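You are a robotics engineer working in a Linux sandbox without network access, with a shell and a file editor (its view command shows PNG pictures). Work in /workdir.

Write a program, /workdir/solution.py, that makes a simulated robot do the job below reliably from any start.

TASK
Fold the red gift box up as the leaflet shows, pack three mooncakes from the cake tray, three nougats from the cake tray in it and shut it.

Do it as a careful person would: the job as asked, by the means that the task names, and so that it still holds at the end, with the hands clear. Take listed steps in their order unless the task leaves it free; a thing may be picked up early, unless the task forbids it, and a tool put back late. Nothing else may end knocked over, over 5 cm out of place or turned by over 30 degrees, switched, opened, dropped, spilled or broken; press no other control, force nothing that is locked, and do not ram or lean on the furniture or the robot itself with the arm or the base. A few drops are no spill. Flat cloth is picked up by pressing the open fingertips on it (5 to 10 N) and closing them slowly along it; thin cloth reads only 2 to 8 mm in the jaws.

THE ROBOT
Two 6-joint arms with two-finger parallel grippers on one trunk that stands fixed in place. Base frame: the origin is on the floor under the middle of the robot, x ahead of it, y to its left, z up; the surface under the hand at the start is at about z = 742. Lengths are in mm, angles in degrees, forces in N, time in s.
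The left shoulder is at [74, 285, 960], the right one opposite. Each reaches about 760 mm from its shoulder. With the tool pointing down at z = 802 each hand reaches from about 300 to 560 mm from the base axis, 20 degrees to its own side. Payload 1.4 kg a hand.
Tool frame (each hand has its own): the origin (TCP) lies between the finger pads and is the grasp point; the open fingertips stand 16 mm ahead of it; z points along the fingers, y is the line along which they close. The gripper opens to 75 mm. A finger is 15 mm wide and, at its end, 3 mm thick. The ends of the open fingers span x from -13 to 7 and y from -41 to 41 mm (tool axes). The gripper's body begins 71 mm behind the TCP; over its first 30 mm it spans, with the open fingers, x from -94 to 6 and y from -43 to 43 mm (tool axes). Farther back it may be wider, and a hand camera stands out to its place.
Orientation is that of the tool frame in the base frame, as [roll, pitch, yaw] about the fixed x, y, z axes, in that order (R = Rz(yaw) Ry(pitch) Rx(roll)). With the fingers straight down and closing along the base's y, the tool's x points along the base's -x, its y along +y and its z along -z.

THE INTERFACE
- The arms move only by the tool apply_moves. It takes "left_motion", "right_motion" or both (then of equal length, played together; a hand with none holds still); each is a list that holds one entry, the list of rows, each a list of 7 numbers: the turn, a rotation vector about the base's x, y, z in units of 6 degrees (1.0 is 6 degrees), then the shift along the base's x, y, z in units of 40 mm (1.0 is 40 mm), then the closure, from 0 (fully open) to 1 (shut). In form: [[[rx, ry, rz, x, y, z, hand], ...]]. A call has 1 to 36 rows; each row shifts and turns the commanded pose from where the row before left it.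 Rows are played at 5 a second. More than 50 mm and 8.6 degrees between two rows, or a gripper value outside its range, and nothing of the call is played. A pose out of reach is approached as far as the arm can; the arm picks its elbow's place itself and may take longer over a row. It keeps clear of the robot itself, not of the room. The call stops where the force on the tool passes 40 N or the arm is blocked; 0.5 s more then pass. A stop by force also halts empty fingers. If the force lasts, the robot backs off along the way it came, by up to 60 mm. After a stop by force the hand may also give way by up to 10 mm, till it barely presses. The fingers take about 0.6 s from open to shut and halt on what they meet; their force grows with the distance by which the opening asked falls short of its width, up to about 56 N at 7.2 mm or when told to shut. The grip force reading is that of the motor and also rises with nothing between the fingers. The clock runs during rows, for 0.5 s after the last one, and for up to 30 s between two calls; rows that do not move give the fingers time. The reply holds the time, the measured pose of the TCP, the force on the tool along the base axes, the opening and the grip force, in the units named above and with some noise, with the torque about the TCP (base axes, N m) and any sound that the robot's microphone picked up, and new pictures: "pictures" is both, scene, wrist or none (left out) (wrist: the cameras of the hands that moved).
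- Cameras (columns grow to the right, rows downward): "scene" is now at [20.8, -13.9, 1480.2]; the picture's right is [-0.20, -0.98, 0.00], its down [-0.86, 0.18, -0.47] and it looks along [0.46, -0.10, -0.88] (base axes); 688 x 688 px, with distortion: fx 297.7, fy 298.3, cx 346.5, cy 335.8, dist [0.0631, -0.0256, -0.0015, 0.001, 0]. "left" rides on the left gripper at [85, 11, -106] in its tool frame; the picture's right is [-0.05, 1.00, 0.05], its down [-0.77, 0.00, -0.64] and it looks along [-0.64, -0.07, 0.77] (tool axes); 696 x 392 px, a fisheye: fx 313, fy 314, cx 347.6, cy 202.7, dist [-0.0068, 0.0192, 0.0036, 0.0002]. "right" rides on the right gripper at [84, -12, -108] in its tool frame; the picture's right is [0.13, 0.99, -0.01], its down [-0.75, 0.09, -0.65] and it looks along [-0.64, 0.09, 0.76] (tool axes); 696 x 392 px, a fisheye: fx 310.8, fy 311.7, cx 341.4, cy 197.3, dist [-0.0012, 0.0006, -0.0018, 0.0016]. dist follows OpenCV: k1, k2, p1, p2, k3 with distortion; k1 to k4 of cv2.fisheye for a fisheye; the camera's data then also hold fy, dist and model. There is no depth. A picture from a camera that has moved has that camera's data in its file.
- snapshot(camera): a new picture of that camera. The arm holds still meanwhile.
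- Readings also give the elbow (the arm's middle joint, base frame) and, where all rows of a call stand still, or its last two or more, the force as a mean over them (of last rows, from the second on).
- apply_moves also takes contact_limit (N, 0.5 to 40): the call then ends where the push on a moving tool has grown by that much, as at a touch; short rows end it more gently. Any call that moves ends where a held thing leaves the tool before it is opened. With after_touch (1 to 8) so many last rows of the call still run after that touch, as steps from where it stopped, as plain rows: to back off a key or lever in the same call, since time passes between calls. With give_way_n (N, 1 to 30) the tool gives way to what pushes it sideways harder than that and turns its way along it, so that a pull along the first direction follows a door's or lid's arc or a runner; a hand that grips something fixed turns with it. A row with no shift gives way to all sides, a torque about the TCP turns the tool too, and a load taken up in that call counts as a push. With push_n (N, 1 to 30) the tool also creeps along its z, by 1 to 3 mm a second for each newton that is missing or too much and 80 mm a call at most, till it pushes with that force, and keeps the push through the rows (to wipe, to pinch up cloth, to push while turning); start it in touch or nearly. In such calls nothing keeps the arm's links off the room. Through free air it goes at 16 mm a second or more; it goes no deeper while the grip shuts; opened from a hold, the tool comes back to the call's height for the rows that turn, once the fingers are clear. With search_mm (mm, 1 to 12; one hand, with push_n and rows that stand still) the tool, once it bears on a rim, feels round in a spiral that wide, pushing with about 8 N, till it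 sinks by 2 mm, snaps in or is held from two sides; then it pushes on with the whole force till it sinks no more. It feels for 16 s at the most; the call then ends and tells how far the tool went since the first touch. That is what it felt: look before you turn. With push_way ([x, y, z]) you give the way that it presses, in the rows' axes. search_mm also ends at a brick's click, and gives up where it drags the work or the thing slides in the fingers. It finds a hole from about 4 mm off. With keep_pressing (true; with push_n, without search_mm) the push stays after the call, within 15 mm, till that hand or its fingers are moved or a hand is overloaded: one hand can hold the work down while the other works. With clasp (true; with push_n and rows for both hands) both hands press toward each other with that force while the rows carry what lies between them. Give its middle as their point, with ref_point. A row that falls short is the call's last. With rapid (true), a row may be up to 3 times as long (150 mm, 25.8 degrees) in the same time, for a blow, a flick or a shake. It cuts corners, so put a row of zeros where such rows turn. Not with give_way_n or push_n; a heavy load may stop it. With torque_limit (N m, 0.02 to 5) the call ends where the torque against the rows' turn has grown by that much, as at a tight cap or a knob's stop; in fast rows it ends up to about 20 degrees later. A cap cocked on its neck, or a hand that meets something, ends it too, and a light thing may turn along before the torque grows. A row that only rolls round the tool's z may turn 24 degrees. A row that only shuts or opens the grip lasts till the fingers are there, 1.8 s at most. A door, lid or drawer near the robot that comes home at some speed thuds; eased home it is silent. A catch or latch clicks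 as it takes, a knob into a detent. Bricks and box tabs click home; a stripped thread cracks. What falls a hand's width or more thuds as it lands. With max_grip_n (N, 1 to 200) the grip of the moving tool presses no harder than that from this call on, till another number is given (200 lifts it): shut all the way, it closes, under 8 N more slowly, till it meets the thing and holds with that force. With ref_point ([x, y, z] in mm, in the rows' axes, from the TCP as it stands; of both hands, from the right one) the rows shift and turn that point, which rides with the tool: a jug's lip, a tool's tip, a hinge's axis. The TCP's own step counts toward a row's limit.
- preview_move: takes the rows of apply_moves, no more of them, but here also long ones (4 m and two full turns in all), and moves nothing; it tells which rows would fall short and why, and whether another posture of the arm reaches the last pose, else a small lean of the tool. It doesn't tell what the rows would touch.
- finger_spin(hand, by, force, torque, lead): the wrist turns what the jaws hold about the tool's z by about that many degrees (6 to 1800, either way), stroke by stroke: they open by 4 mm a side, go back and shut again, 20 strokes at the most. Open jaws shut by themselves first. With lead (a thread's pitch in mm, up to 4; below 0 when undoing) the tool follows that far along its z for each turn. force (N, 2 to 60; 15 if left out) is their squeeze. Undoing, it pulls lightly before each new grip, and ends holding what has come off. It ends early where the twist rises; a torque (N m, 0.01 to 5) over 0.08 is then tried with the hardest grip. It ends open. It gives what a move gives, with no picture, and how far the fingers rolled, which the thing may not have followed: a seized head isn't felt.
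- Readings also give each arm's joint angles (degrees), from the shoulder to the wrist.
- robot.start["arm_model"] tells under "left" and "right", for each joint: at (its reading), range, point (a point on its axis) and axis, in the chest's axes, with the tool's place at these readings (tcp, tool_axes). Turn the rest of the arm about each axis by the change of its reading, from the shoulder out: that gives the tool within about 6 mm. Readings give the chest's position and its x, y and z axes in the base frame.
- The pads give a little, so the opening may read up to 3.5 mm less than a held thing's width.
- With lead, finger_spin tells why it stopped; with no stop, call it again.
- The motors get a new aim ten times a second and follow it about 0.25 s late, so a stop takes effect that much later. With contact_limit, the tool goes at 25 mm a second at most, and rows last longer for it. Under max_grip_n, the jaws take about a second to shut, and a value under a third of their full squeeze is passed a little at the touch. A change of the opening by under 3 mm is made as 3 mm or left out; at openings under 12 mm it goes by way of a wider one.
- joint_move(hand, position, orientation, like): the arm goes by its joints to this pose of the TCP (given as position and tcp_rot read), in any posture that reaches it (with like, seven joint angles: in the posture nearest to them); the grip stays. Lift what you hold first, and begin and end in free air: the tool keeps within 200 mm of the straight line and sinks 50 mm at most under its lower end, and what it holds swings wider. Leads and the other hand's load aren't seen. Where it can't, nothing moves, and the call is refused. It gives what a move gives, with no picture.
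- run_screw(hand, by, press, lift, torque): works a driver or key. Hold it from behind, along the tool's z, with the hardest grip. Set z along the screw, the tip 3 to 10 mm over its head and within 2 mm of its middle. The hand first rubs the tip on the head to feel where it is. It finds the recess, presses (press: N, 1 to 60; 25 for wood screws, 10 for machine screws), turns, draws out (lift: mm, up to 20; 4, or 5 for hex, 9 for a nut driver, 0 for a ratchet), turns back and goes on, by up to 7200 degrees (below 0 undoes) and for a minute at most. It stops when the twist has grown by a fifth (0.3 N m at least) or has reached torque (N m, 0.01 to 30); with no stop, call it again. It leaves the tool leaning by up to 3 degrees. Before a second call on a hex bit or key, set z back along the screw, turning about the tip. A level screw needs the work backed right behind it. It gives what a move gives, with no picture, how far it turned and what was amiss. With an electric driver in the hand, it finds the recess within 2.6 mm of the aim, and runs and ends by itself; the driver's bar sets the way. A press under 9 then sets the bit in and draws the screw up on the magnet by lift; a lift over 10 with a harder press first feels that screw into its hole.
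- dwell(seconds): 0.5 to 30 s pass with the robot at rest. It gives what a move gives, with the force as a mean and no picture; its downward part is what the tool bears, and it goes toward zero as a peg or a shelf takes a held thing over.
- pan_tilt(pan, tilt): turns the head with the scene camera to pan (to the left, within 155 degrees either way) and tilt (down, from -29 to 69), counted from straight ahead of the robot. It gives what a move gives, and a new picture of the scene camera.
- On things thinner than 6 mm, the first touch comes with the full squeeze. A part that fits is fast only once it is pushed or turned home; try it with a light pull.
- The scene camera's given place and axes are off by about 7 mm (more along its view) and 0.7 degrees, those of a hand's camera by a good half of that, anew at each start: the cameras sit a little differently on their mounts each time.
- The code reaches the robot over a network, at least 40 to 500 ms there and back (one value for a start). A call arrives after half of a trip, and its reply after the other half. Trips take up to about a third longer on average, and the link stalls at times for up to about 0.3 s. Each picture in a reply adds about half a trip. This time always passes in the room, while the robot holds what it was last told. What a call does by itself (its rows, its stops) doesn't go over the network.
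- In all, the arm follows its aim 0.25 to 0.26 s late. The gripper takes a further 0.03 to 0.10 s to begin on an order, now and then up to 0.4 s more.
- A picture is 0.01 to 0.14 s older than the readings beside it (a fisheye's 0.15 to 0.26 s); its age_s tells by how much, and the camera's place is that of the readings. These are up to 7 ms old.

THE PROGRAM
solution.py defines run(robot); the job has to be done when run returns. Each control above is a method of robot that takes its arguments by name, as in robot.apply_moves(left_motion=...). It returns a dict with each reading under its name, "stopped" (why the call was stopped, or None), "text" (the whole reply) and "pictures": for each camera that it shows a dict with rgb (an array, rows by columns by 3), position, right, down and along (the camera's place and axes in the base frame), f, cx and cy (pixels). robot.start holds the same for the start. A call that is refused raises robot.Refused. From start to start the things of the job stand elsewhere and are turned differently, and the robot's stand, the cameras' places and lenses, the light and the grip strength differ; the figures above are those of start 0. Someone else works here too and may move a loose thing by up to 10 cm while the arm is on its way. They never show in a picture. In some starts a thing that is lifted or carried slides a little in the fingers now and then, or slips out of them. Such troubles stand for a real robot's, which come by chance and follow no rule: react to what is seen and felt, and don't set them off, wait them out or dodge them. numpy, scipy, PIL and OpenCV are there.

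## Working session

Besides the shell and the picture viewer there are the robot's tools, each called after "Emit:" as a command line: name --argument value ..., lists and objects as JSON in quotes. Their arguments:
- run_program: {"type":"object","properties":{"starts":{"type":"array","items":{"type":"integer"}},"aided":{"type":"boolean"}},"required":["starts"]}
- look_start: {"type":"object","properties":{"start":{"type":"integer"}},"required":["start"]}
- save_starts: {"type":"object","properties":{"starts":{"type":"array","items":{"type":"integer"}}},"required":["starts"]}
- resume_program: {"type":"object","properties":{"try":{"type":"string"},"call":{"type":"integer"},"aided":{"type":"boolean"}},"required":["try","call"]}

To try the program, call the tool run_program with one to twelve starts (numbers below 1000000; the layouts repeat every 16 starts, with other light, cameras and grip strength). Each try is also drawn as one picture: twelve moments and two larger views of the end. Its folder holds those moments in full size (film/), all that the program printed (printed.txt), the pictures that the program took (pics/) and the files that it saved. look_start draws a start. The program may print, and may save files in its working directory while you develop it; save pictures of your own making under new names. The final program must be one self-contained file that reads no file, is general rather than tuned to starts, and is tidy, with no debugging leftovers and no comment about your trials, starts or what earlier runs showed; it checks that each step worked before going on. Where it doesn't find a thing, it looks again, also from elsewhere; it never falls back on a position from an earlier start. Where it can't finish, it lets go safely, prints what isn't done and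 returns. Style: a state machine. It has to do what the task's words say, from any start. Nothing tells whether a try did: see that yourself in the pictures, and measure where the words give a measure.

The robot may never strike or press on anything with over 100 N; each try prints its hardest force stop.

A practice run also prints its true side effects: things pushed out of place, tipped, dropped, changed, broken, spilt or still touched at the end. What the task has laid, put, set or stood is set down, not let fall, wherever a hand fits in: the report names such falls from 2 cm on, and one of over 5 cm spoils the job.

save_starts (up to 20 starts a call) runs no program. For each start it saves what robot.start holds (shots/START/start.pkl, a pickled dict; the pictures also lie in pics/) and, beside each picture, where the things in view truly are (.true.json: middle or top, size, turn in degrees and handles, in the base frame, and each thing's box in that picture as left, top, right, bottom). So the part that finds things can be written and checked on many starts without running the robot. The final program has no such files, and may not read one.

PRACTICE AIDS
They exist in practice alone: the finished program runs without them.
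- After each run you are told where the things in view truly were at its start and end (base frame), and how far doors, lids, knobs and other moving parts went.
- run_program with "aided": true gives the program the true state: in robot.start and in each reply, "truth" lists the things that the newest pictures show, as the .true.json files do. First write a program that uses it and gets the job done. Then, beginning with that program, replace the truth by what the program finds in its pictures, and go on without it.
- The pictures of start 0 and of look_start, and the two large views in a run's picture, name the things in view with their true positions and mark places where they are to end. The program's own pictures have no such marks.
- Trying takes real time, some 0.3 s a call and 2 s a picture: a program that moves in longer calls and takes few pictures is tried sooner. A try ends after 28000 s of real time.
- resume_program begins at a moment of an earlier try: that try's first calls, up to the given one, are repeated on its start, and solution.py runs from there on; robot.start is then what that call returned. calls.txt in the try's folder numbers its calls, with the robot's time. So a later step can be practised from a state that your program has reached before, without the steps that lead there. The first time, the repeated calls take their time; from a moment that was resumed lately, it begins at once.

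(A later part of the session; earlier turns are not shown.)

```bash
cd /workdir && cat src/d_job.py
```

```text
# ---------------------------------------------------------------- choosing how to work

HOLD = 20
PRISE = 12
Way = namedtuple("Way", "cost hand goals choice")
Hook = namedtuple("Hook", "along side lean pitch opening narrowed", defaults=(25,))
Stance = namedtuple("Stance", "spin lean toward")
LEANS = ((0, 0), (12, 0), (24, 0), (20, -60), (20, 60), (30, -80), (30, 80))
STANCES = [Stance(spin, *lean) for spin in (-95, -45, 0, 45, 95) for lean in LEANS]


def reachable(way, obstacles=None):
    """The way with a cost for its lack of room, and the balls that its arm sweeps; None if it is out of reach."""
    margins, balls, room = [], [], 99
    for goal in way.goals:
        posture = Posture(way.hand, goal.pose)
        if posture.margin < 5:
            return None
        margins.append(posture.margin)
        balls.append(posture.balls(goal.opening))
        if obstacles is not None:
            room = min(room, gap(balls[-1], obstacles))
        if length(goal.force) > 2:  # the robot also judges the pose that is asked of it
            posture = Posture(way.hand, posture.led(goal.force))
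            margins.append(posture.margin)
            balls.append(posture.balls(goal.opening)[8:])
    balls = np.concatenate(balls)
    room = min(room, deck_gap(balls) - 10)
    if room < 2 or min(margins) < 5:
        return None
    return way._replace(cost=way.cost + 1.5 * max(18 - min(margins), 0) + max(15 - room, 0)), balls


def cheapest(ways, count, obstacles=None):
    options = filter(None, (reachable(way, obstacles) for way in ways))
    return sorted(options, key=lambda option: option[0].cost)[:count]


def peg(hand, stance, point):
    """The pose of shut fingers that are used as a peg."""
    return frame(leaning(hand, point, stance.lean, stance.toward) @ attitude(azimuth(hand, point) + stance.spin), point)


def presses(hand, boxes, spots, load):
    """The ways to keep the shut fingertips on a spot of the box frame while the box takes these poses."""
    ways = []
    for spot in spots:
        for stance in STANCES:
            goals = [Goal(peg(hand, stance, apply(box, (*spot, CARD / 2)[:3])), 0, -load * Z) for box in boxes]
            stretch = max(60 - Posture(hand, goals[0].pose).angles[2], 0)  # a stretched arm misreads forces
            ways.append(Way(0.3 * stance.lean + 0.02 * abs(stance.spin) + 0.02 * load * stretch, hand, goals, (spot, stance)))
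    return ways


def pair_up(strokes, box, spots, obstacles):
    """The best stroke of one hand together with the best way for the other to hold the card down."""
    pairs = []
    for hand in HANDS:
        options = cheapest([way for way in strokes if way.hand == hand], 30)
        holds = cheapest(presses(other(hand), [box], spots, HOLD), 999, obstacles) if options else []
        for stroke, swept in options:
            goal = stroke.goals[1]
            for hold, balls in holds:
                lever = np.cross(goal.pose[:3, 3] - hold.goals[0].pose[:3, 3], goal.force)[2]
                room = gap(swept, balls)
                if room > 20:
                    pairs.append((stroke.cost + hold.cost + 0.08 * abs(lever) + max(45 - room, 0), stroke, hold))
    if not pairs:
        raise Trouble("the hands have no room to work together")
    return min(pairs, key=lambda pair: pair[0])[1:]


def on_panel(crease, hook, angle, overlap=0.0, effort=1.0):
    """The goal of open fingers whose outer pad raises a panel by its cut edge, and then pushes it over."""
    lean = np.interp(angle, (40, 70), (hook.lean, 0))
    opening = np.interp(angle, (45, 100), (hook.opening, hook.narrowed))
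    edge = crease.middle + hook.along * crease.axis + crease.depth * crease.radial(angle) - CARD / 2 * crease.onward(angle)
    point = edge - overlap * crease.radial(max(angle, 90 - lean)) + opening / 2 * crease.onward(90 - lean)
    force = crease.push(angle, crease.depth - 8) - np.interp(angle, (15, 35, 65), (6, 4, 0)) * crease.radial(angle)
    rotation = turn(crease.axis, -lean) @ attitude(bearing(crease.axis * hook.side), hook.pitch)
    return Goal(frame(rotation, point), opening, effort * force)


def prising(crease, hook, angle):
    push = np.interp(angle, (2, 12), (7, PRISE))
    return on_panel(crease, hook, angle)._replace(force=np.interp(angle, (0, 12), (-1, 2)) * Z - push * crease.flat)


def beside_panel(crease, hook, room=5.0, angle=0.0, overlap=0.0):
    goal = on_panel(crease, hook, angle, overlap, 0)
    return goal._replace(pose=shifted(goal.pose, room * crease.flat))


def on_ear(crease, rotation, angle, room=0):
    """The goal of shut fingers that turn an ear in; they first push on its end, which does not tip the side over."""
    radius, behind, thrust = (np.interp(angle, (0, 20, 45, 90, 135), table)
                              for table in ((65, 64, 60, 42, 42), (0, 2, 6, 7, 11), (2, 4, 2.5, 0, 0)))
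    point = (crease.middle + 14 * crease.axis * np.sign(crease.axis[2])
             + (radius + room) * crease.radial(angle) - behind * crease.onward(angle))
    force = crease.push(angle, radius) - thrust * crease.radial(angle)
    return Goal(frame(rotation, point) @ frame(origin=(5, 0, 16)), 0, force * (room == 0))


def on_roll(crease, along, rotation, wall, knee, opening, inward=0.0, down=0.0):
    """The goal of fingers that roll the front up: the inner one pushes the inner wall over, the outer one backs the wall."""
    angle = wall + knee
    root = crease.middle + along * crease.axis + 53.1 * crease.radial(wall) + 6.8 * crease.radial(wall + knee / 2)
    point = root + 49.6 * crease.radial(angle) - 14 * crease.radial(max(angle, 90)) - CARD / 2 * crease.onward(angle)
    point += (np.interp(angle, (90, 170, 200), (5, 3, 0)) + opening / 2) * crease.flat
    return Goal(frame(rotation, point), opening, -inward * crease.flat - down * Z)


# ---------------------------------------------------------------- the job

class Job:
    def __init__(self, robot):
        self.belief = Belief()
        self.arms = Arms(robot, self.belief)

    @property
    def table(self):
        return self.belief.box[2, 3] - CARD / 2

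    @property
    def headroom(self):
        return standing(self.belief.poses())[:, 2].max(initial=self.table + 40) + 25

    def stand_back(self):
        goals = {}
        for hand, place in (("left", (270, 430)), ("right", (270, -200))):
            place = np.r_[place, self.table + 170]
            aim = bearing(apply(self.belief.box, (0, 50, 0)) - place)
            goals[hand] = Goal(within_reach(hand, frame(attitude(np.clip(aim, -60, 70)), place)), OPEN)
        self.arms.travel(self.headroom, **goals)

    def survey(self, *folds):
        """Look where the box is and how far these creases are bent."""
        self.stand_back()
        self.views = [self.arms.view(camera) for camera in ("scene", *HANDS)]
        self.belief.expect_box(self.belief.box, 5)
        for name in folds:
            self.belief.find_fold(self.views, name, np.arange(0, 130, 4.0))
            say("   scan", name, self.belief.angles[name])
        self.belief.update(self.views)

    def find_blank(self):
        arms, belief = self.arms, self.belief
        belief.mean[2] = TABLE_HEIGHT
        arms.travel(960, left=Goal(frame(attitude(60, 15), (200, 560, 980)), OPEN),
                    right=Goal(frame(attitude(-40, 15), (250, -500, 980)), OPEN))
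        view = arms.view("scene")
        pose, share = view.flat_blank()
        belief.expect_box(pose, 0)
        belief.update([view])
        for hand in HANDS:
            for reach, spin, height in ((300, 0, 190), (400, -70, 110), (400, 70, 110), (430, 0, 70)):
                foot = np.array([60, 300 * HANDS[hand], self.table + height])
                aim = bearing(belief.box[:3, 3] - foot)
                place = foot + min(length(belief.box[:3, 3] - foot), reach + 80) * heading(aim) - 60 * heading(aim + spin)
                arms.travel(0, **{hand: Goal(within_reach(hand, frame(attitude(aim + spin), place)), OPEN)})
                view = arms.view(hand)
                if hand in belief.mount or belief.find_mount(view):
                    belief.update([view])
            self.stand_back()

    def slide(self, target, spots):
        """Drag the card over the table: with one fingertip, or with two far apart to turn it."""
        arms, start = self.arms, self.belief.box
        spin, shift = between(start, target)
        boxes = [frame(turn(spin, share) @ start[:3, :3], start[:3, 3] + share * shift) for share in np.linspace(0, 1, 4)]
        obstacles = standing(self.belief.poses())
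        options = {hand: cheapest(presses(hand, boxes, spots, 7), 999) for hand in HANDS}
        if length(spin) < 1:
            teams = [(way.cost + length(np.subtract(way.choice[0], (0, 60))), [way]) for hand in HANDS for way, _ in options[hand]]
        else:
            teams = [(left.cost + right.cost - 0.2 * length(np.subtract(left.choice[0], right.choice[0])), [left, right])
                     for left, swept in options["left"] for right, balls in options["right"]
                     if length(np.subtract(left.choice[0], right.choice[0])) > 190 and gap(swept, balls) > 15]
        team = min(teams, key=lambda team: team[0])[1]
        say("   slide", [(way.hand, way.choice) for way in team])
        arms.travel(self.headroom, **{way.hand: Goal(shifted(way.goals[0].pose, 15 * Z), 0) for way in team})
        paths, heights = {}, arms.touch(**{way.hand: way.goals[0] for way in team})
        for way in team:
            poses = [raised(goal, heights[way.hand]).pose for goal in way.goals]
            pulls = [3 * unit(after[:3, 3] - before[:3, 3]) for before, after in zip(poses[:1] + poses, poses)]
            paths[way.hand] = [Goal(pose, 0, pull - 7 * Z) for pose, pull in zip(poses, pulls)]
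        arms.move(12, **paths)
        arms.move(12, **{hand: [path[-1]._replace(pose=shifted(path[-1].pose, (path[-1].pose[:3, 3] - arms.tip(hand)) * (1, 1, 0)))]
                         for hand, path in paths.items()})
        ends = {hand: arms.pose(hand) for hand in paths}
        arms.move(12, **{hand: [Goal(end), Goal(shifted(end, 20 * Z))] for hand, end in ends.items()})
        self.belief.expect_box(target, 10)
        self.survey()

    def team_up(self, strokes, spots, *states):
        """Choose a stroke, hold the card down with one hand and bring the other over the stroke's start."""
        obstacles = np.concatenate([standing(self.belief.poses(state)) for state in ({}, *states)])
        stroke, self.hold = pair_up(strokes, self.belief.box, spots, obstacles)
        say("   plan", stroke.hand, [round(float(c)) for c in stroke.choice if np.ndim(c) == 0], "%.0f" % stroke.cost, "hold", self.hold.choice[0], self.hold.choice[1][:], "%.0f" % self.hold.cost)
        self.actor, holder, press = stroke.hand, self.hold.hand, self.hold.goals[0]
        self.arms.travel(self.headroom, **{way.hand: Goal(shifted(way.goals[0].pose, 15 * Z), way.goals[0].opening)
                                           for way in (stroke, self.hold)})
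        self.hold.goals[0] = raised(press, self.arms.touch(**{holder: press})[holder])
        self.arms.move(5, **{holder: self.hold.goals})
        return stroke

    def stroke(self, goals, step=8, settle=0):
        """Move the working hand while the holding hand takes up its push."""
        spot = self.hold.goals[0].pose
        braces = [Goal(spot, 0, -HOLD * Z - goal.force * (0.55, 0.55, 0)) for goal in goals]
        self.arms.move(step, settle, **{self.actor: goals, self.hold.hand: braces})
        return self.arms.tip(self.actor)

    def let_go(self):
        spot = self.arms.pose(self.hold.hand)
        self.arms.move(10, **{self.hold.hand: [Goal(spot), Goal(shifted(spot, 15 * Z))]})

    def prise(self, crease, hook):
        """Press a pad against the cut edge of a flat panel, and lift that by friction until it stays ajar."""
        height = self.arms.touch(**{self.actor: beside_panel(crease, hook)})[self.actor]
        goals = [raised(prising(crease, hook, angle), height) for angle in np.r_[-1:7, 8:16:2, 16:41:4]]
        for part in (goals[:8], goals[8:]):
            if (part[-1].pose[:3, 3] - self.stroke(part, 45)) @ crease.flat > 30:
                raise Trouble("the fingertip slipped off the card's edge")
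        self.stroke([on_panel(crease, hook, 36, 0, 0), beside_panel(crease, hook, 14, 25)], 20)

    def take_flat(self, crease, places, path, spots, *states):
        """Prise a panel off the table and set the pad deeper under its edge, ready for a path."""
        hooks = [Hook(along, side, lean, pitch, opening) for along in places for side in (1, -1)
                 for pitch in (-10, 0, 12) for lean, opening in ((10, 40), (6, 72))]
        ways = [Way(0.1 * abs(hook.along) + hook.lean + 0.8 * abs(hook.pitch), hand,
                    [beside_panel(crease, hook), prising(crease, hook, 40)] + path(hook)[:0:-4], hook)
                for hand in HANDS for hook in hooks]
        hook = self.team_up(ways, spots, *states).choice
        self.prise(crease, hook)
        self.stroke([beside_panel(crease, hook, 10, 10, 8)])
        return hook

    def fold_flat_panel(self, name, spots, target):
        crease = Crease(self.belief.poses(), name)

        def path(hook):
            return [on_panel(crease, hook, angle, 9) for angle in np.linspace(12, target, 13)]

        goals = path(self.take_flat(crease, crease.places, path, spots, {name: 90}, {name: target}))
        self.stroke(goals, 12)
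        self.arms.wait(8)
        back = [Goal(goal.pose, goal.opening) for goal in goals[-2:-8:-1]]
        self.stroke(back + [raised(back[-1], 25)], 12)
        self.let_go()
        self.belief.expect_fold(name, 0.58 * target)
        self.survey(name)

    def roll_front(self):
        crease, angles = Crease(self.belief.poses(), "front wall"), self.belief.angles
        rest = angles["front wall"], angles["wall top"] + angles["inner wall"]
        stages = [(*rest, 62)] + [(wall, knee + (rest[1] - 48) * (wall < 88) * 0.8, *more) for wall, knee, *more in ROLL]
        ways = []
        for hand, along, side, pitch in product(HANDS, ALONG, (1, -1), (-10, 0, 12)):
            rotation = attitude(bearing(side * crease.axis), pitch)
            goals = [on_roll(crease, along, rotation, *stage) for stage in stages[::3]]
            goals[0] = goals[0]._replace(pose=shifted(goals[0].pose, 10 * crease.flat))
            ways.append(Way(0.2 * abs(along) + abs(pitch), hand, goals, (along, rotation)))
        way = self.team_up(ways, FLOOR_SPOTS, {"front wall": 90, "inner wall": 90})
        self.stroke(way.goals[:1])
        for stage in stages:
            self.stroke([on_roll(crease, *way.choice, *stage)], 10)
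            for _ in range(15):
                if self.arms.force(self.actor)[2] > 20:
                    self.arms.wait(2)
        self.arms.wait(3)
        self.arms.view(self.actor)
        end = on_roll(crease, *way.choice, 90, 180, 10)._replace(opening=30)
        self.stroke([end, end], 20)
        self.arms.view(self.actor)
        self.stroke([raised(end, 55)], 20)
        for name in ("front wall", "wall top", "inner wall"):
            self.belief.expect_fold(name, 90)
        self.let_go()
        self.survey("front wall", "left side", "right side")

    def fold_ear(self, name, target=138):
        crease, start = Crease(self.belief.poses(), name), self.belief.angles[name]
        ways = []
        for hand, (lean, toward), slant in product(HANDS, LEANS, (60, 85, 240, 265)):
            rotation = leaning(hand, crease.middle, lean, toward) @ attitude(bearing(crease.radial(slant)))
            goals = [on_ear(crease, rotation, start, 9)] + [on_ear(crease, rotation, angle) for angle in (20, 70, target)]
            ways.append(Way(0.5 * lean, hand, goals, rotation))
        rotation = self.team_up(ways, FLOOR_SPOTS, {name: 90}, {name: target}).choice
        for angles in np.linspace(start, target, 15).reshape(3, -1):
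            self.stroke([on_ear(crease, rotation, angle) for angle in angles], 12)
        self.arms.wait(6)
        self.stroke([raised(on_ear(crease, rotation, target - 25, 1), height) for height in (0, 45)], 15)
        self.belief.expect_fold(name, 0.58 * target)
        self.let_go()
        self.survey(name)


ALONG = (-25, 0, 25)
FLOOR_SPOTS = [(x, y) for x in (-75, -50, -25, 0, 25, 50, 75) for y in (-65, -32, 0, 32, 65)]

ROLL = ((8, 55, 62, 3, 0.5), (20, 62, 62, 3.3, 0.5), (35, 66, 62, 3, 0.7), (52, 69, 62, 2.7, 1.7), (70, 72, 62, 2, 2.6), (86, 76, 62, 1, 3.2),
        (90, 90, 62, 0, 5), (90, 104, 60, 0, 5), (90, 112, 56, 0, 5), (90, 120, 48, 0, 5), (90, 128, 40, 0, 5), (90, 136, 35, 0, 5), (90, 146, 30, 0, 4),
        (90, 158, 23, 0, 2), (90, 170, 16, 0, 1), (90, 180, 9), (90, 180, 5), (90, 180, 0))
```

```bash
cd /workdir && cat dev/e4.py && echo ------- && cat dev/e7.py && echo ------- && cat dev/harness.py && echo ------- && cat dev/b.py dev/fake.py dev/l.sh dev/ll.sh
```

```text
def on_lid(crease, along, spin, wall, lid, overlap, room=0, down=0):
    angle = wall + lid
    end = crease.middle + along*crease.axis + 53.3 * crease.radial(wall) + 163 * crease.radial(angle)
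    slope = max(angle, 64)
    point = end - overlap * crease.radial(slope) - (4.5 + room) * crease.onward(slope)
    R = turn(crease.axis, -np.interp(angle,(70,180),(40,28))) @ attitude(bearing(crease.flat)+spin, np.interp(angle,(70,180),(18,0)))
    return Goal(frame(R, point), 0, (room == 0) * (1.5*crease.onward(angle) + 0.5*(angle>70) * crease.radial(angle)) - down*Z)



def at_front(box,x,spin,pitch,roll,y,z,w): return Goal(box@frame(turn(X,roll)@attitude(spin,pitch),(x,y,z)),w)
def shut(j):
    A=j.arms; B=j.belief
    w0,l0=B.angles['back wall'],B.angles['lid']
    S=[(w0,l0,40),(55,8,42),(72,12,42),(88,14,40),(90,28,35),(90,42,31),(90,52,28),(90,60,26),(90,68,24),(90,74,23),(90,80,22),(90,86,20),(90,90,18)]
    crease=Crease(B.poses(),'back wall'); ways=[]; holds=[]
    for spin,al in product((-90,90),(-25,0,25)):
        ways.append(Way(abs(abs(spin)-90)*.3+.1*abs(al),'left',[on_lid(crease,al,spin,*S[0][:2],0,12)]+[on_lid(crease,al,spin,*s) for s in S[::-2]],(al,spin)))
    for x,spin,p in product((-40,0,40),(0,180),(0,12,24)):
        g=lambda *a:at_front(B.box,x,spin,p,*a)
        holds.append(Way(.1*abs(x)+.5*p,'right',[g(0,-83,40,40),g(0,-83,40,0),g(15,-83,45,24),g(28,-82.5,45.7,16),g(28,-86.5,43.6,25),g(28,-112,90,25)],(x,spin,p)))
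    c,w,h=min(((w.cost+h.cost+max(45-gap(a,b),0),w,h) for w,a in cheapest(ways,99) for h,b in cheapest(holds,99)),key=lambda t:t[0])
    say(c,w.choice,h.choice)
    f=lambda *a: on_lid(crease,*w.choice,*a)
    A.travel(j.headroom,left=raised(w.goals[0],15),right=raised(h.goals[0],25))
    A.move(10,right=h.goals[:1]); A.move(10,5,dict(max_grip_n=15),right=h.goals[1:2])
    A.move(15,left=[w.goals[0],f(*S[0],8)])
    for s in S[:4]: A.move(15,left=[f(*s)])
    A.wait(4); A.view('scene'); A.view('right'); SPY.mark('42')
    A.move(10,3,dict(max_grip_n=200),right=[h.goals[1]._replace(opening=26)])
    A.move(10,2,right=h.goals[2:4])
    for s in S[4:11]: A.move(12,left=[f(*s)])
    A.view('scene'); A.view('right'); SPY.mark('80')
    A.move(15,right=h.goals[4:])
    for s in S[11:]: A.move(12,left=[f(*s)])
    for d in (2,5,10):
        A.move(left=[f(*s,0,d)]); A.wait(1)
    A.view('scene'); A.view('left'); A.view('right')
    SPY.mark('pressed')
    A.move(10,left=[f(*s,1),f(*s,20)]); A.wait(3)
    A.view('scene'); A.view('left'); A.view('right')

def on_wing(box, sign, roll, angle, opening, effort=0):
    wall = box @ about(PANELS["back wall"].hinge, X, angle)
    rotation = box[:3, :3] @ turn(X, angle / 6) @ attitude(-90, 0, roll)
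    return Goal(frame(rotation, apply(wall, (93 * sign, 200, 22))), opening, effort * wall[:3, :3] @ (0, 1, 2.5))
def main(j):
    A=j.arms; B=j.belief
    ways=[Way(.5*abs(roll),hand,[on_wing(B.box,sign,roll,a,o,e) for a,o,e in ((0,40,0),(40,0,1),(70,0,1))],(sign,roll)) for hand,sign,roll in product(HANDS,(1,-1),(-10,0,10))]
    for w in ways: w.goals[0]=raised(w.goals[0],20)
    c=j.team_up(ways,FLOOR_SPOTS,{'back wall':70}).choice
    f=lambda *a:on_wing(B.box,*c,*a)
    j.stroke([f(0,40)]); A.move(10,5,dict(max_grip_n=15),**{j.actor:[f(0,0)]})
    for a in range(10,71,15): j.stroke([f(a,0,1)])
    A.wait(6); A.view('scene'); A.view(j.actor)
    j.stroke([f(55,0,.5),f(38,0)]); A.move(10,3,dict(max_grip_n=200),**{j.actor:[f(38,40)]})
    j.stroke([Goal(shifted(f(38,40).pose,B.box[:3,:3]@(0,-25,50)),40)],20)
    B.expect_fold('back wall',38); B.expect_fold('lid',0)
    j.let_go(); j.survey('back wall'); SPY.mark('raised')
    shut(j)
main=shut
-------
CELLS = {"mooncake": [(x, 36, CARD / 2) for x in (59, 0, -59)], "nougat": [(x, -30, CARD / 2) for x in (59, 0, -59)]}
def at_cake(foot, yaw, height, opening):
    return Goal(frame(attitude(yaw, 18), foot + height * Z), opening)
def pack(j, cake, cell):
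    A=j.arms; B=j.belief; hand='right'
    ways=[Way(0,hand,[at_cake(cake.foot,cake.yaw+t,h,OPEN) for h in (50,0)],cake.yaw+t) for t in (0,90,180,270)]
    ways=[w._replace(cost=.05*abs(wrapped(w.choice-azimuth(hand,cake.foot)))) for w in ways]
    w=cheapest(ways,1,standing(B.poses()))[0][0]; yaw=w.choice
    A.travel(j.table+110,**{hand:w.goals[0]})
    def refit(cake,spread):
        v=B.place(A.view(hand)); c=fit_cake([v],[cake_colour(v,cake.kind)],cake,spread); say('  cake',c.foot,'%.0f %.1f %.2f'%c[2:]); return c
    cake=refit(cake,25); yaw+=wrapped(cake.yaw-yaw,90)
    A.move(15,**{hand:[at_cake(cake.foot,yaw,30,72)]})
    h=A.touch(**{hand:at_cake(cake.foot,yaw,4,72)})[hand]
    cake=cake._replace(foot=cake.foot+(h+4-1.5)*Z)
    A.move(15,1,**{hand:[at_cake(cake.foot,yaw,6,72)]})
    cake=refit(cake,8); yaw+=wrapped(cake.yaw-yaw,90)
    A.move(10,**{hand:[at_cake(cake.foot,yaw,5,cake.size+12)]})
    A.move(10,4,dict(max_grip_n=4),**{hand:[at_cake(cake.foot,yaw,5,0)]})
    say('  grip',A.reading[hand+'_grasp_force'],A.width(hand))
    A.move(12,**{hand:[at_cake(cake.foot,yaw,35,0)]})
    at=lambda t,h,o=0:at_cake(apply(B.box,cell),bearing(B.box[:,0])+t,h,o)
    t=cheapest([Way(0,hand,[at(t,h,55) for h in (75,5)],t) for t in (0,180)],1)[0][0].choice
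    A.travel(j.table+78,**{hand:at(t,75)})
    v=A.view(hand); v.clear*=1-cv2.dilate((np.maximum(*[cake_colour(v,k) for k in KINDS])>0).astype(np.uint8),disc(14)); B.update([v])
    A.move(12,**{hand:[at(t,30)]}); A.move(8,1,**{hand:[at(t,6.5)]}); 
    A.move(8,3,**{hand:[at(t,6.5,A.width(hand)+8)]})
    A.move(15,**{hand:[at(t,75,None)]})
    c=refit(cake._replace(foot=apply(B.box,cell)),8); say('  off',apply(np.linalg.inv(B.box),c.foot)-cell)
def main(j):
    A=j.arms; B=j.belief
    A.travel(960, right=Goal(frame(attitude(-40, 15), (250, -500, 980)), OPEN))
    v=B.place(A.view('scene')); cakes=[c for c in find_cakes(v,j.table+TRAY_FLOOR) if c.foot[0]<700]
    for c in cakes: say(c.kind,c.foot,'%.0f %.1f %.2f'%c[2:])
    for kind in KINDS:
        for cake,cell in zip([c for c in cakes if c.kind==kind],CELLS[kind]): pack(j,cake,cell)
    A.move(10,1,dict(max_grip_n=200),right=[Goal(A.pose('right'),OPEN)])
    j.survey()
-------

# ================= dev harness
import pickle, base64, traceback, zlib
np.set_printoptions(precision=1, suppress=True, linewidth=170)
LOG = open('log.txt', 'w')
def say(*a): print(*a, file=LOG, flush=True)
def ab(n): return {'lid': 'lid'}.get(n, ''.join(w[0] for w in n.split()))
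class Spy:
    def __init__(s, r, n): s.r = r; s.n = n; s.start = r.start; s.Refused = r.Refused; s.log = []; s.T = {}; s.said = {}; s.job = None; s.last = r.start; s.truth(r.start)
    def truth(s, r):
        o = ''
        for t in r.get('truth') or []:
            n = t['name'].replace('red gift box ', ''); s.T[n] = t
            v = round(t['now']) if 'now' in t else (*map(int, t['centre']), int(t['yaw']), t['tilt']) if n == 'red gift box' else 0
            if v != s.said.get(n, 0): s.said[n] = v; o += ' %s=%s' % (ab(n), v)
        return o
    def __getattr__(s, name):
        def call(**k):
            r = getattr(s.r, name)(**k); s.n += 1
            if name == 'preview_move': return r
            s.last = {**s.last, **r}
            o = ''
            f = lambda v: ' '.join('%.0f' % x for x in v)
            for h in HANDS:
                if h + '_motion' in k and s.job:
                    A = s.job.arms; A.reading = r
                    o += ' %s[%s] F(%s) w%.0f' % (h[0], ' '.join('%.1f' % x for x in apply(np.linalg.inv(s.job.belief.box), A.tip(h))), f(r[h + '_contact_force']), r[h + '_gripper_width'])
            for l in r['text'].split('\n'):
                if not l.startswith(('time_s', 'left_', 'right_', 'chest', 'head pan', 'left joints allow', 'right joints allow', 'taken', 'stops so far')): o += ' !' + l[:260]
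            o += s.truth(r) if name != 'dwell' or s.n % 4 == 0 or k['seconds'] > 2 else ''
            if o: say('#%d' % s.n + o)
            s.log.append(dict(n=s.n, name=name, args=k, r={**s.last, 'pictures': r.get('pictures')}, T=dict(s.T)))
            return r
        return call
    def state(s):
        j = s.job
        return pickle.dumps((s.n, j.belief.__dict__, j.arms.command, j.arms.opening, {k: v for k, v in j.__dict__.items() if k not in ('arms', 'belief', 'robot', 'views', 'hold')}))
    def mark(s, tag):
        say('== %s @%d t=%.0f' % (tag, s.n, s.last['time_s'])); open('cp%d.pkl' % s.n, 'wb').write(s.state())
_update = Belief.update
def _upd(self, views):
    before = pickle.dumps(self.__dict__); _update(self, views)
    SPY.log[-1].setdefault('fits', []).append((before, pickle.dumps(self.__dict__), [v.camera for v in views]))
    A = self.angles; T = SPY.T
    say('   fit', ' '.join('%s%.2f' % (v.camera[0], v.agreement) for v in views), self.mean[:4],
        ' '.join('%s=%.0f' % (ab(n), A[n]) + ('(%.0f)' % T[n]['now'] if n in T and abs(T[n]['now'] - A[n]) > 3 else '') for n in FOLDS
                 if abs(A[n] - SAID.get(n, 0)) > 2 or (n in T and abs(T[n]['now'] - A[n]) > 6)))
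    SAID.update(A)
SAID = {}
Belief.update = _upd
def run(robot):
    global SPY
    st = pickle.loads(zlib.decompress(base64.b64decode(STATE))) if STATE else None
    SPY = Spy(robot, st[0] if st else 0); j = SPY.job = Job(SPY)
    if st: j.belief.__dict__.update(st[1]); j.arms.command, j.arms.opening = st[2:4]; j.__dict__.update(st[4])
    try: main(j)
    except Exception: say("".join(traceback.format_exc().splitlines(1)[-1:])[:300]+" ".join(f"{f.name}:{f.lineno}" for f in traceback.extract_tb(__import__("sys").exc_info()[2])))
    finally:
        SPY.mark('end')
        for e in SPY.log:
            e['r'] = dict(e['r'], pictures={c: dict(p, rgb=cv2.imencode('.jpg', np.asarray(p['rgb']), [1, 96, cv2.IMWRITE_JPEG_SAMPLING_FACTOR, cv2.IMWRITE_JPEG_SAMPLING_FACTOR_444])[1]) for c, p in (e['r']['pictures'] or {}).items()})
        pickle.dump(SPY.log, open('out2.pkl', 'wb'))
-------
# b.py exp [run call] : sources + harness + experiment -> solution.py ;  b.py final : sources only
import sys,glob,base64,zlib
s=''.join(open(f).read() for f in sorted(glob.glob('/workdir/src/*.py')))
if sys.argv[1]!='final':
    st=''
    if len(sys.argv)>2:
        d=sorted(glob.glob(f'/workdir/runs/{int(sys.argv[2]):03d}_*'))[0]; st=base64.b64encode(zlib.compress(open(f'{d}/cp{sys.argv[3]}.pkl','rb').read())).decode()
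    s+=open('/workdir/dev/harness.py').read()+f'STATE={st!r}\n'+open(f'/workdir/dev/{sys.argv[1]}.py').read()
compile(s,'s','exec'); open('/workdir/solution.py','w').write(s)
# kinematic dry run of solution.py with no pictures: catches exceptions and planning failures
import sys,os,pickle,time; os.chdir('/workdir/tmp')
exec(compile(open('/workdir/solution.py').read(),'/workdir/solution.py','exec'))
class Fake:
    Refused=KeyError
    def __init__(s):
        s.start=pickle.load(open('/workdir/shots/0/start.pkl','rb')); s.r=dict(s.start,text='')
        if STATE:
            st=pickle.loads(zlib.decompress(base64.b64decode(STATE)))
            for h in HANDS:
                T=st[2][h]@np.linalg.inv(TIP); s.r[h+'_position']=T[:3,3]; s.r[h+'_tcp_rot']=Rotation.from_matrix(T[:3,:3]).as_euler('xyz',degrees=True)
            s.start=dict(s.r)
    def apply_moves(s,**k):
        for h in HANDS:
            for row in k.get(h+'_motion',[[]])[0]:
                row=np.array(row); assert length(row[:3])*6<8.6 and length(row[3:6])*40<50
                s.r[h+'_position']=s.r[h+'_position']+row[3:6]*40; s.r[h+'_gripper_width']=75*(1-row[6])
                R=Rotation.from_rotvec(row[:3]*6,degrees=True)*Rotation.from_euler('xyz',s.r[h+'_tcp_rot'],degrees=True); s.r[h+'_tcp_rot']=R.as_euler('xyz',degrees=True)
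                P=Posture(h,frame(R.as_matrix(),s.r[h+'_position'])@TIP)
                if P.margin<-1: say('UNREACH',h,P.pose[:3,3],P.angles)
        return dict(s.r,pictures=None)
    def dwell(s,**k): return dict(s.r,pictures=None)
    def snapshot(s,camera): return dict(text='',pictures={camera:s.start['pictures'][camera]})
Belief.update=lambda s,v:[setattr(x,'agreement',1) for x in v]
Arms.force=lambda s,h:np.array([0,0,19.])
_aim=Arms.aim
Arms.aim=lambda s,h,g:_aim(s,h,g._replace(force=np.zeros(3)))
Belief.find_fold=lambda *a:0
Belief.find_mount=lambda s,v:s.mount.setdefault(v.camera,np.zeros(3)) is not None
import collections
_i=Spy.__init__
def _j(s,*a): _i(s,*a); s.T=collections.defaultdict(lambda:dict(now=0,centre=[0,0,0]))
Spy.__init__=_j
t=time.time(); run(Fake()); print('cpu',time.time()-t)
print(''.join(l for l in open('log.txt') if not l.startswith('#'))[-2500:])
#!/bin/bash
cut -c1-${2:-230} $(ls -d /workdir/runs/$(printf %03d $1)_* | head -1)/log.txt
#!/bin/bash
/workdir/dev/l.sh $1 400 | sed 's/ [lr]\[[^]]*\] F([^)]* [12][0-9]) w0//' | grep -v 'w75$\|~~\|w0$\|^#[0-9]*$' | cut -c1-${2:-200}
```

```bash
cd /workdir; cat dev/e1.py dev/e2.py dev/e3.py dev/e6.py; cat dev/p.py dev/t.py dev/feas.py; ls runs | tail -30
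```

```text
def main(b):
    b.go(right=([300,-330,950],RR(0)),left=([300,150,980],RR(-60,20)))
    b.go(left=([330,20,1010],RR(-90,50)))
    for yaw in [0,45,90,135]:
        b.go(right=([330,-130,870],RR(yaw)))
        b.snap('left','hand%d'%yaw)
    b.go(right=([330,-130,870],RR(90),1),hold=5,pictures='wrist');b.snap('left','hand90c')
    b.go(right=([330,-130,870],RR(90),.5),hold=5,pictures='wrist');b.snap('left','hand90h')
    b.go(right=([330,-130,870],RR(-60),0),hold=5);b.snap('left','hand-60')
    b.go(right=([300,-330,950],RR(0)),left=([300,150,950],RR(-30,0)))
    P,R=b.frame()
    for (x,y,z,yaw,pitch) in [(0,0,180,-20,-10),(0,-100,130,-20,-10),(0,130,150,-20,-5),(0,260,130,0,0),(-100,-100,100,-20,-20),(-100,130,100,-20,-20),(-80,280,100,0,-15),(-60,-100,80,-110,-15),(-40,0,80,70,0),(120,-80,80,-20,20),(120,130,80,-20,20),(-50,-80,40,-20,-15)]:
        b.go('blank',left=(P(x,y,z),RR(yaw,pitch)),hold=2,pictures='wrist')
    b.go(left=([200,560,1000],RR(60)))
    for (x,y,z,yaw,pitch) in [(-50,-100,150,30,-10),(-50,-150,80,70,-20),(50,-150,80,0,0),(-100,0,100,70,10)]:
        b.go('blank',right=(P(x,y,z),RR(yaw,pitch)),hold=2,pictures='wrist')
def main(b):
    P0,RB=b.frame()
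    off=np.array([2,8,0.])
    PL=lambda *a:P0(*a)-off
    def F(a,r=42,t=-20): return tip(PL(-101.5-r*np.cos(np.radians(a)),20,r*np.sin(np.radians(a))-3),RR(69.6,0,t))
    for w in ((),(5,),(10,),(20,),(30,30),(30,)*6):
        b.path('arc',left=[F(a,44) for a in range(40,131,10)]+[F(134,44)],hold=2,pictures='wrist')
        for s in w: b.rec('dwell%d'%s,b.r.dwell(seconds=s),[])
        b.path('rel',left=[F(a,42) for a in (120,100,80,60,40)],hold=1,pictures='wrist')
def main(j):
    global ROLL
    ROLL=((72,45+13,62,3,1),(82,56+13,62,3,2),(90,66+0,62,2.5,3),(91,80,62,1,4))+ROLL[6:]
    for n,a in (('front wall',60),('wall top',12),('inner wall',20)): j.belief.expect_fold(n,a)
    j.survey()
    j.roll_front()
def on_lid(crease, along, spin, wall, lid, overlap, room=0, down=0):
    angle = wall + lid
    end = crease.middle + along*crease.axis + 53.3 * crease.radial(wall) + 163 * crease.radial(angle)
    slope = max(angle, 64)
    point = end - overlap * crease.radial(slope) - (4.5 + room) * crease.onward(slope)
    R = turn(crease.axis, -np.interp(angle,(70,180),(40,28))) @ attitude(bearing(crease.flat)+spin, np.interp(angle,(70,180),(18,0)))
    return Goal(frame(R, point), 0, (room == 0) * (1.5*crease.onward(angle) + 0.5*(angle>70) * crease.radial(angle)) - down*Z)




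def main(j):
    A=j.arms; B=j.belief; crease=Crease(B.poses(),'back wall')
    p=A.pose('right'); A.move(20,right=[Goal(p),Goal(shifted(p,30*Z)),Goal(shifted(p,(-20,-120,60)))])
    g=on_lid(crease,0,-90,90,90,18).pose
    q=frame(turn(crease.axis,22)@g[:3,:3],g[:3,3]-3*Z)
    A.move(left=[Goal(g,0,-4*Z),Goal(q,0,-4*Z)])
    for d in (8,12,16,20,25,30):
        A.move(left=[Goal(shifted(q,-4*Z),0,-d*Z)]); A.wait(2)
    A.view('right'); A.wait(10)
    A.move(10,left=[Goal(q),Goal(shifted(q,25*Z))]); A.wait(3); A.view('right')
# p.py run call[-call][:cams] ... [-s scale] [-o overlay] [-z zoom on tips]
exec(open('/workdir/dev/t.py').read())
def load2(n):
    L=pickle.load(open(sorted(glob.glob(f'/workdir/runs/{int(n):03d}_*'))[0]+'/out2.pkl','rb'))
    for e in L:
        for p in e['r']['pictures'].values(): p['rgb']=cv2.imdecode(p['rgb'],1)
    return L
def belief(b):
    B=Belief(); B.__dict__.update(pickle.loads(b)); return B
if __name__=='__main__' and len(sys.argv)>2:
    a=sys.argv[1:]; sc=.7; ov='-o' in a; zo='-z' in a; a=[x for x in a if x not in('-o','-z')]
    if '-s' in a: k=a.index('-s'); sc=float(a[k+1]); a=a[:k]
    L=load2(a[0]); ims=[];lab=[]
    for s in a[1:]:
        i,_,c=s.partition(':'); lo,_,hi=i.partition('-'); lo=int(lo); hi=int(hi or lo)
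        for k,e in enumerate(L):
            if lo<=e['n']<=hi:
                F=[x['fits'][-1][1] for x in L[k:]+L[k::-1] if 'fits' in x]
                for v in views_of(e['r']):
                    if c and v.camera[0] not in c: continue
                    if ov: im=overlay(belief(F[0]),v,sc,True)
                    else:
                        im=v.picture['rgb']
                        if v.camera=='scene':
                            t=e['T'].get('red gift box'); u=v.project(np.array(t['centre'] if t else [400,100,742])+[20,60,20]); w=int(v.picture['f']*.5); im=cv2.resize(cv2.getRectSubPix(im,(2*w,2*int(w*392/696)),tuple(u)),(696,392),interpolation=cv2.INTER_CUBIC)
                        elif zo: im=cv2.resize(cv2.getRectSubPix(im,(174,98),tuple(v.project(v.postures[v.camera].pose[:3,3])))[::-1,::-1],(696,392),interpolation=cv2.INTER_CUBIC)
                        else: im=im[::-1,::-1]
                        im=cv2.resize(im,None,fx=sc,fy=sc,interpolation=cv2.INTER_AREA if sc<1 else cv2.INTER_CUBIC)
                    ims.append(im); lab.append('%d %s'%(e['n'],v.camera[0]))
    sheet(ims,min(len(ims),max(1,int(2.1/sc))),labels=lab)
# dev helpers on top of the sources
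import sys,glob,pickle; sys.path.insert(0,'/workdir/dev')
for f in sorted(glob.glob('/workdir/src/*.py')): exec(compile(open(f).read(),f,'exec'))
from v import load,sheet
np.set_printoptions(precision=1,suppress=True,linewidth=170)
def rpose(r,h): return frame(Rotation.from_euler('xyz',r[h+'_tcp_rot'],degrees=True).as_matrix(),r[h+'_position'])@TIP
def views_of(r): 
    P={h:Posture(h,rpose(r,h)) for h in HANDS}
    return [View(c,p,P) for c,p in (r.get('pictures') or {}).items()]
def overlay(B,v,sc=1,place=False):
    if place: B.place(v)
    im=np.array(v.picture['rgb']); e=v.edges(B.poses()); px=e[2]
    if v.camera=='scene':
        u=v.project(apply(B.box,(0,60,0))); w=int(v.picture['f']*.5); h=int(w*392/696); k=348/w
        im=cv2.resize(cv2.getRectSubPix(im,(2*w,2*h),tuple(u)),(696,392),interpolation=cv2.INTER_CUBIC); px=(px-u)*k+(347.5,195.5)
    else: im=im[::-1,::-1].copy(); px=(695,391)-px
    im=cv2.resize(im,None,fx=sc,fy=sc,interpolation=cv2.INTER_AREA if sc<1 else cv2.INTER_CUBIC)
    for q in (px+.5)*sc-.5: cv2.circle(im,(q*16).astype(int).tolist(),10,(0,255,255),-1,cv2.LINE_AA,4)
    return im
exec(open('/workdir/dev/t.py').read())
say=lambda *a:0
class Stop(Exception): pass
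def tu(self,strokes,spots,*states):
    ob=np.concatenate([standing(self.belief.poses(s)) for s in ({},*states)])
    raise Stop(pair_up(strokes,self.belief.box,spots,ob))
Job.team_up=tu
def cost(op,x,y,yaw,ang):
    j=Job.__new__(Job); B=j.belief=Belief(); B.mean[:4]=x,y,742,yaw
    for k,v in ang.items(): B.expect_fold(k,v)
    try: op(j)
    except Stop as e: s,h=e.args[0]; return '%s%2.0f+%-2.0f'%(s.hand[0],s.cost,h.cost)
    except Trouble: return '  --  '
def table(name,op,ang,xs,ys,yaws=(0,)):
    print(name,'rows x',xs,'cols y',ys,'yaws',yaws)
    for x in xs: print('  ',' | '.join(' '.join(cost(op,x,y,w,ang) for y in ys) for w in yaws))
060_start0
061_start0
062_start0
063_start0
064_start0
065_start0
066_start0
067_start0
068_start0
069_start0
070_start0
071_start0
072_start0
073_start0
074_start0
075_start0
076_start0
077_start12
077_start3
077_start4
077_start7
078_start0
079_start0
080_start0
081_start0
082_start0
083_start0
084_start0
085_start0
086_start0
```

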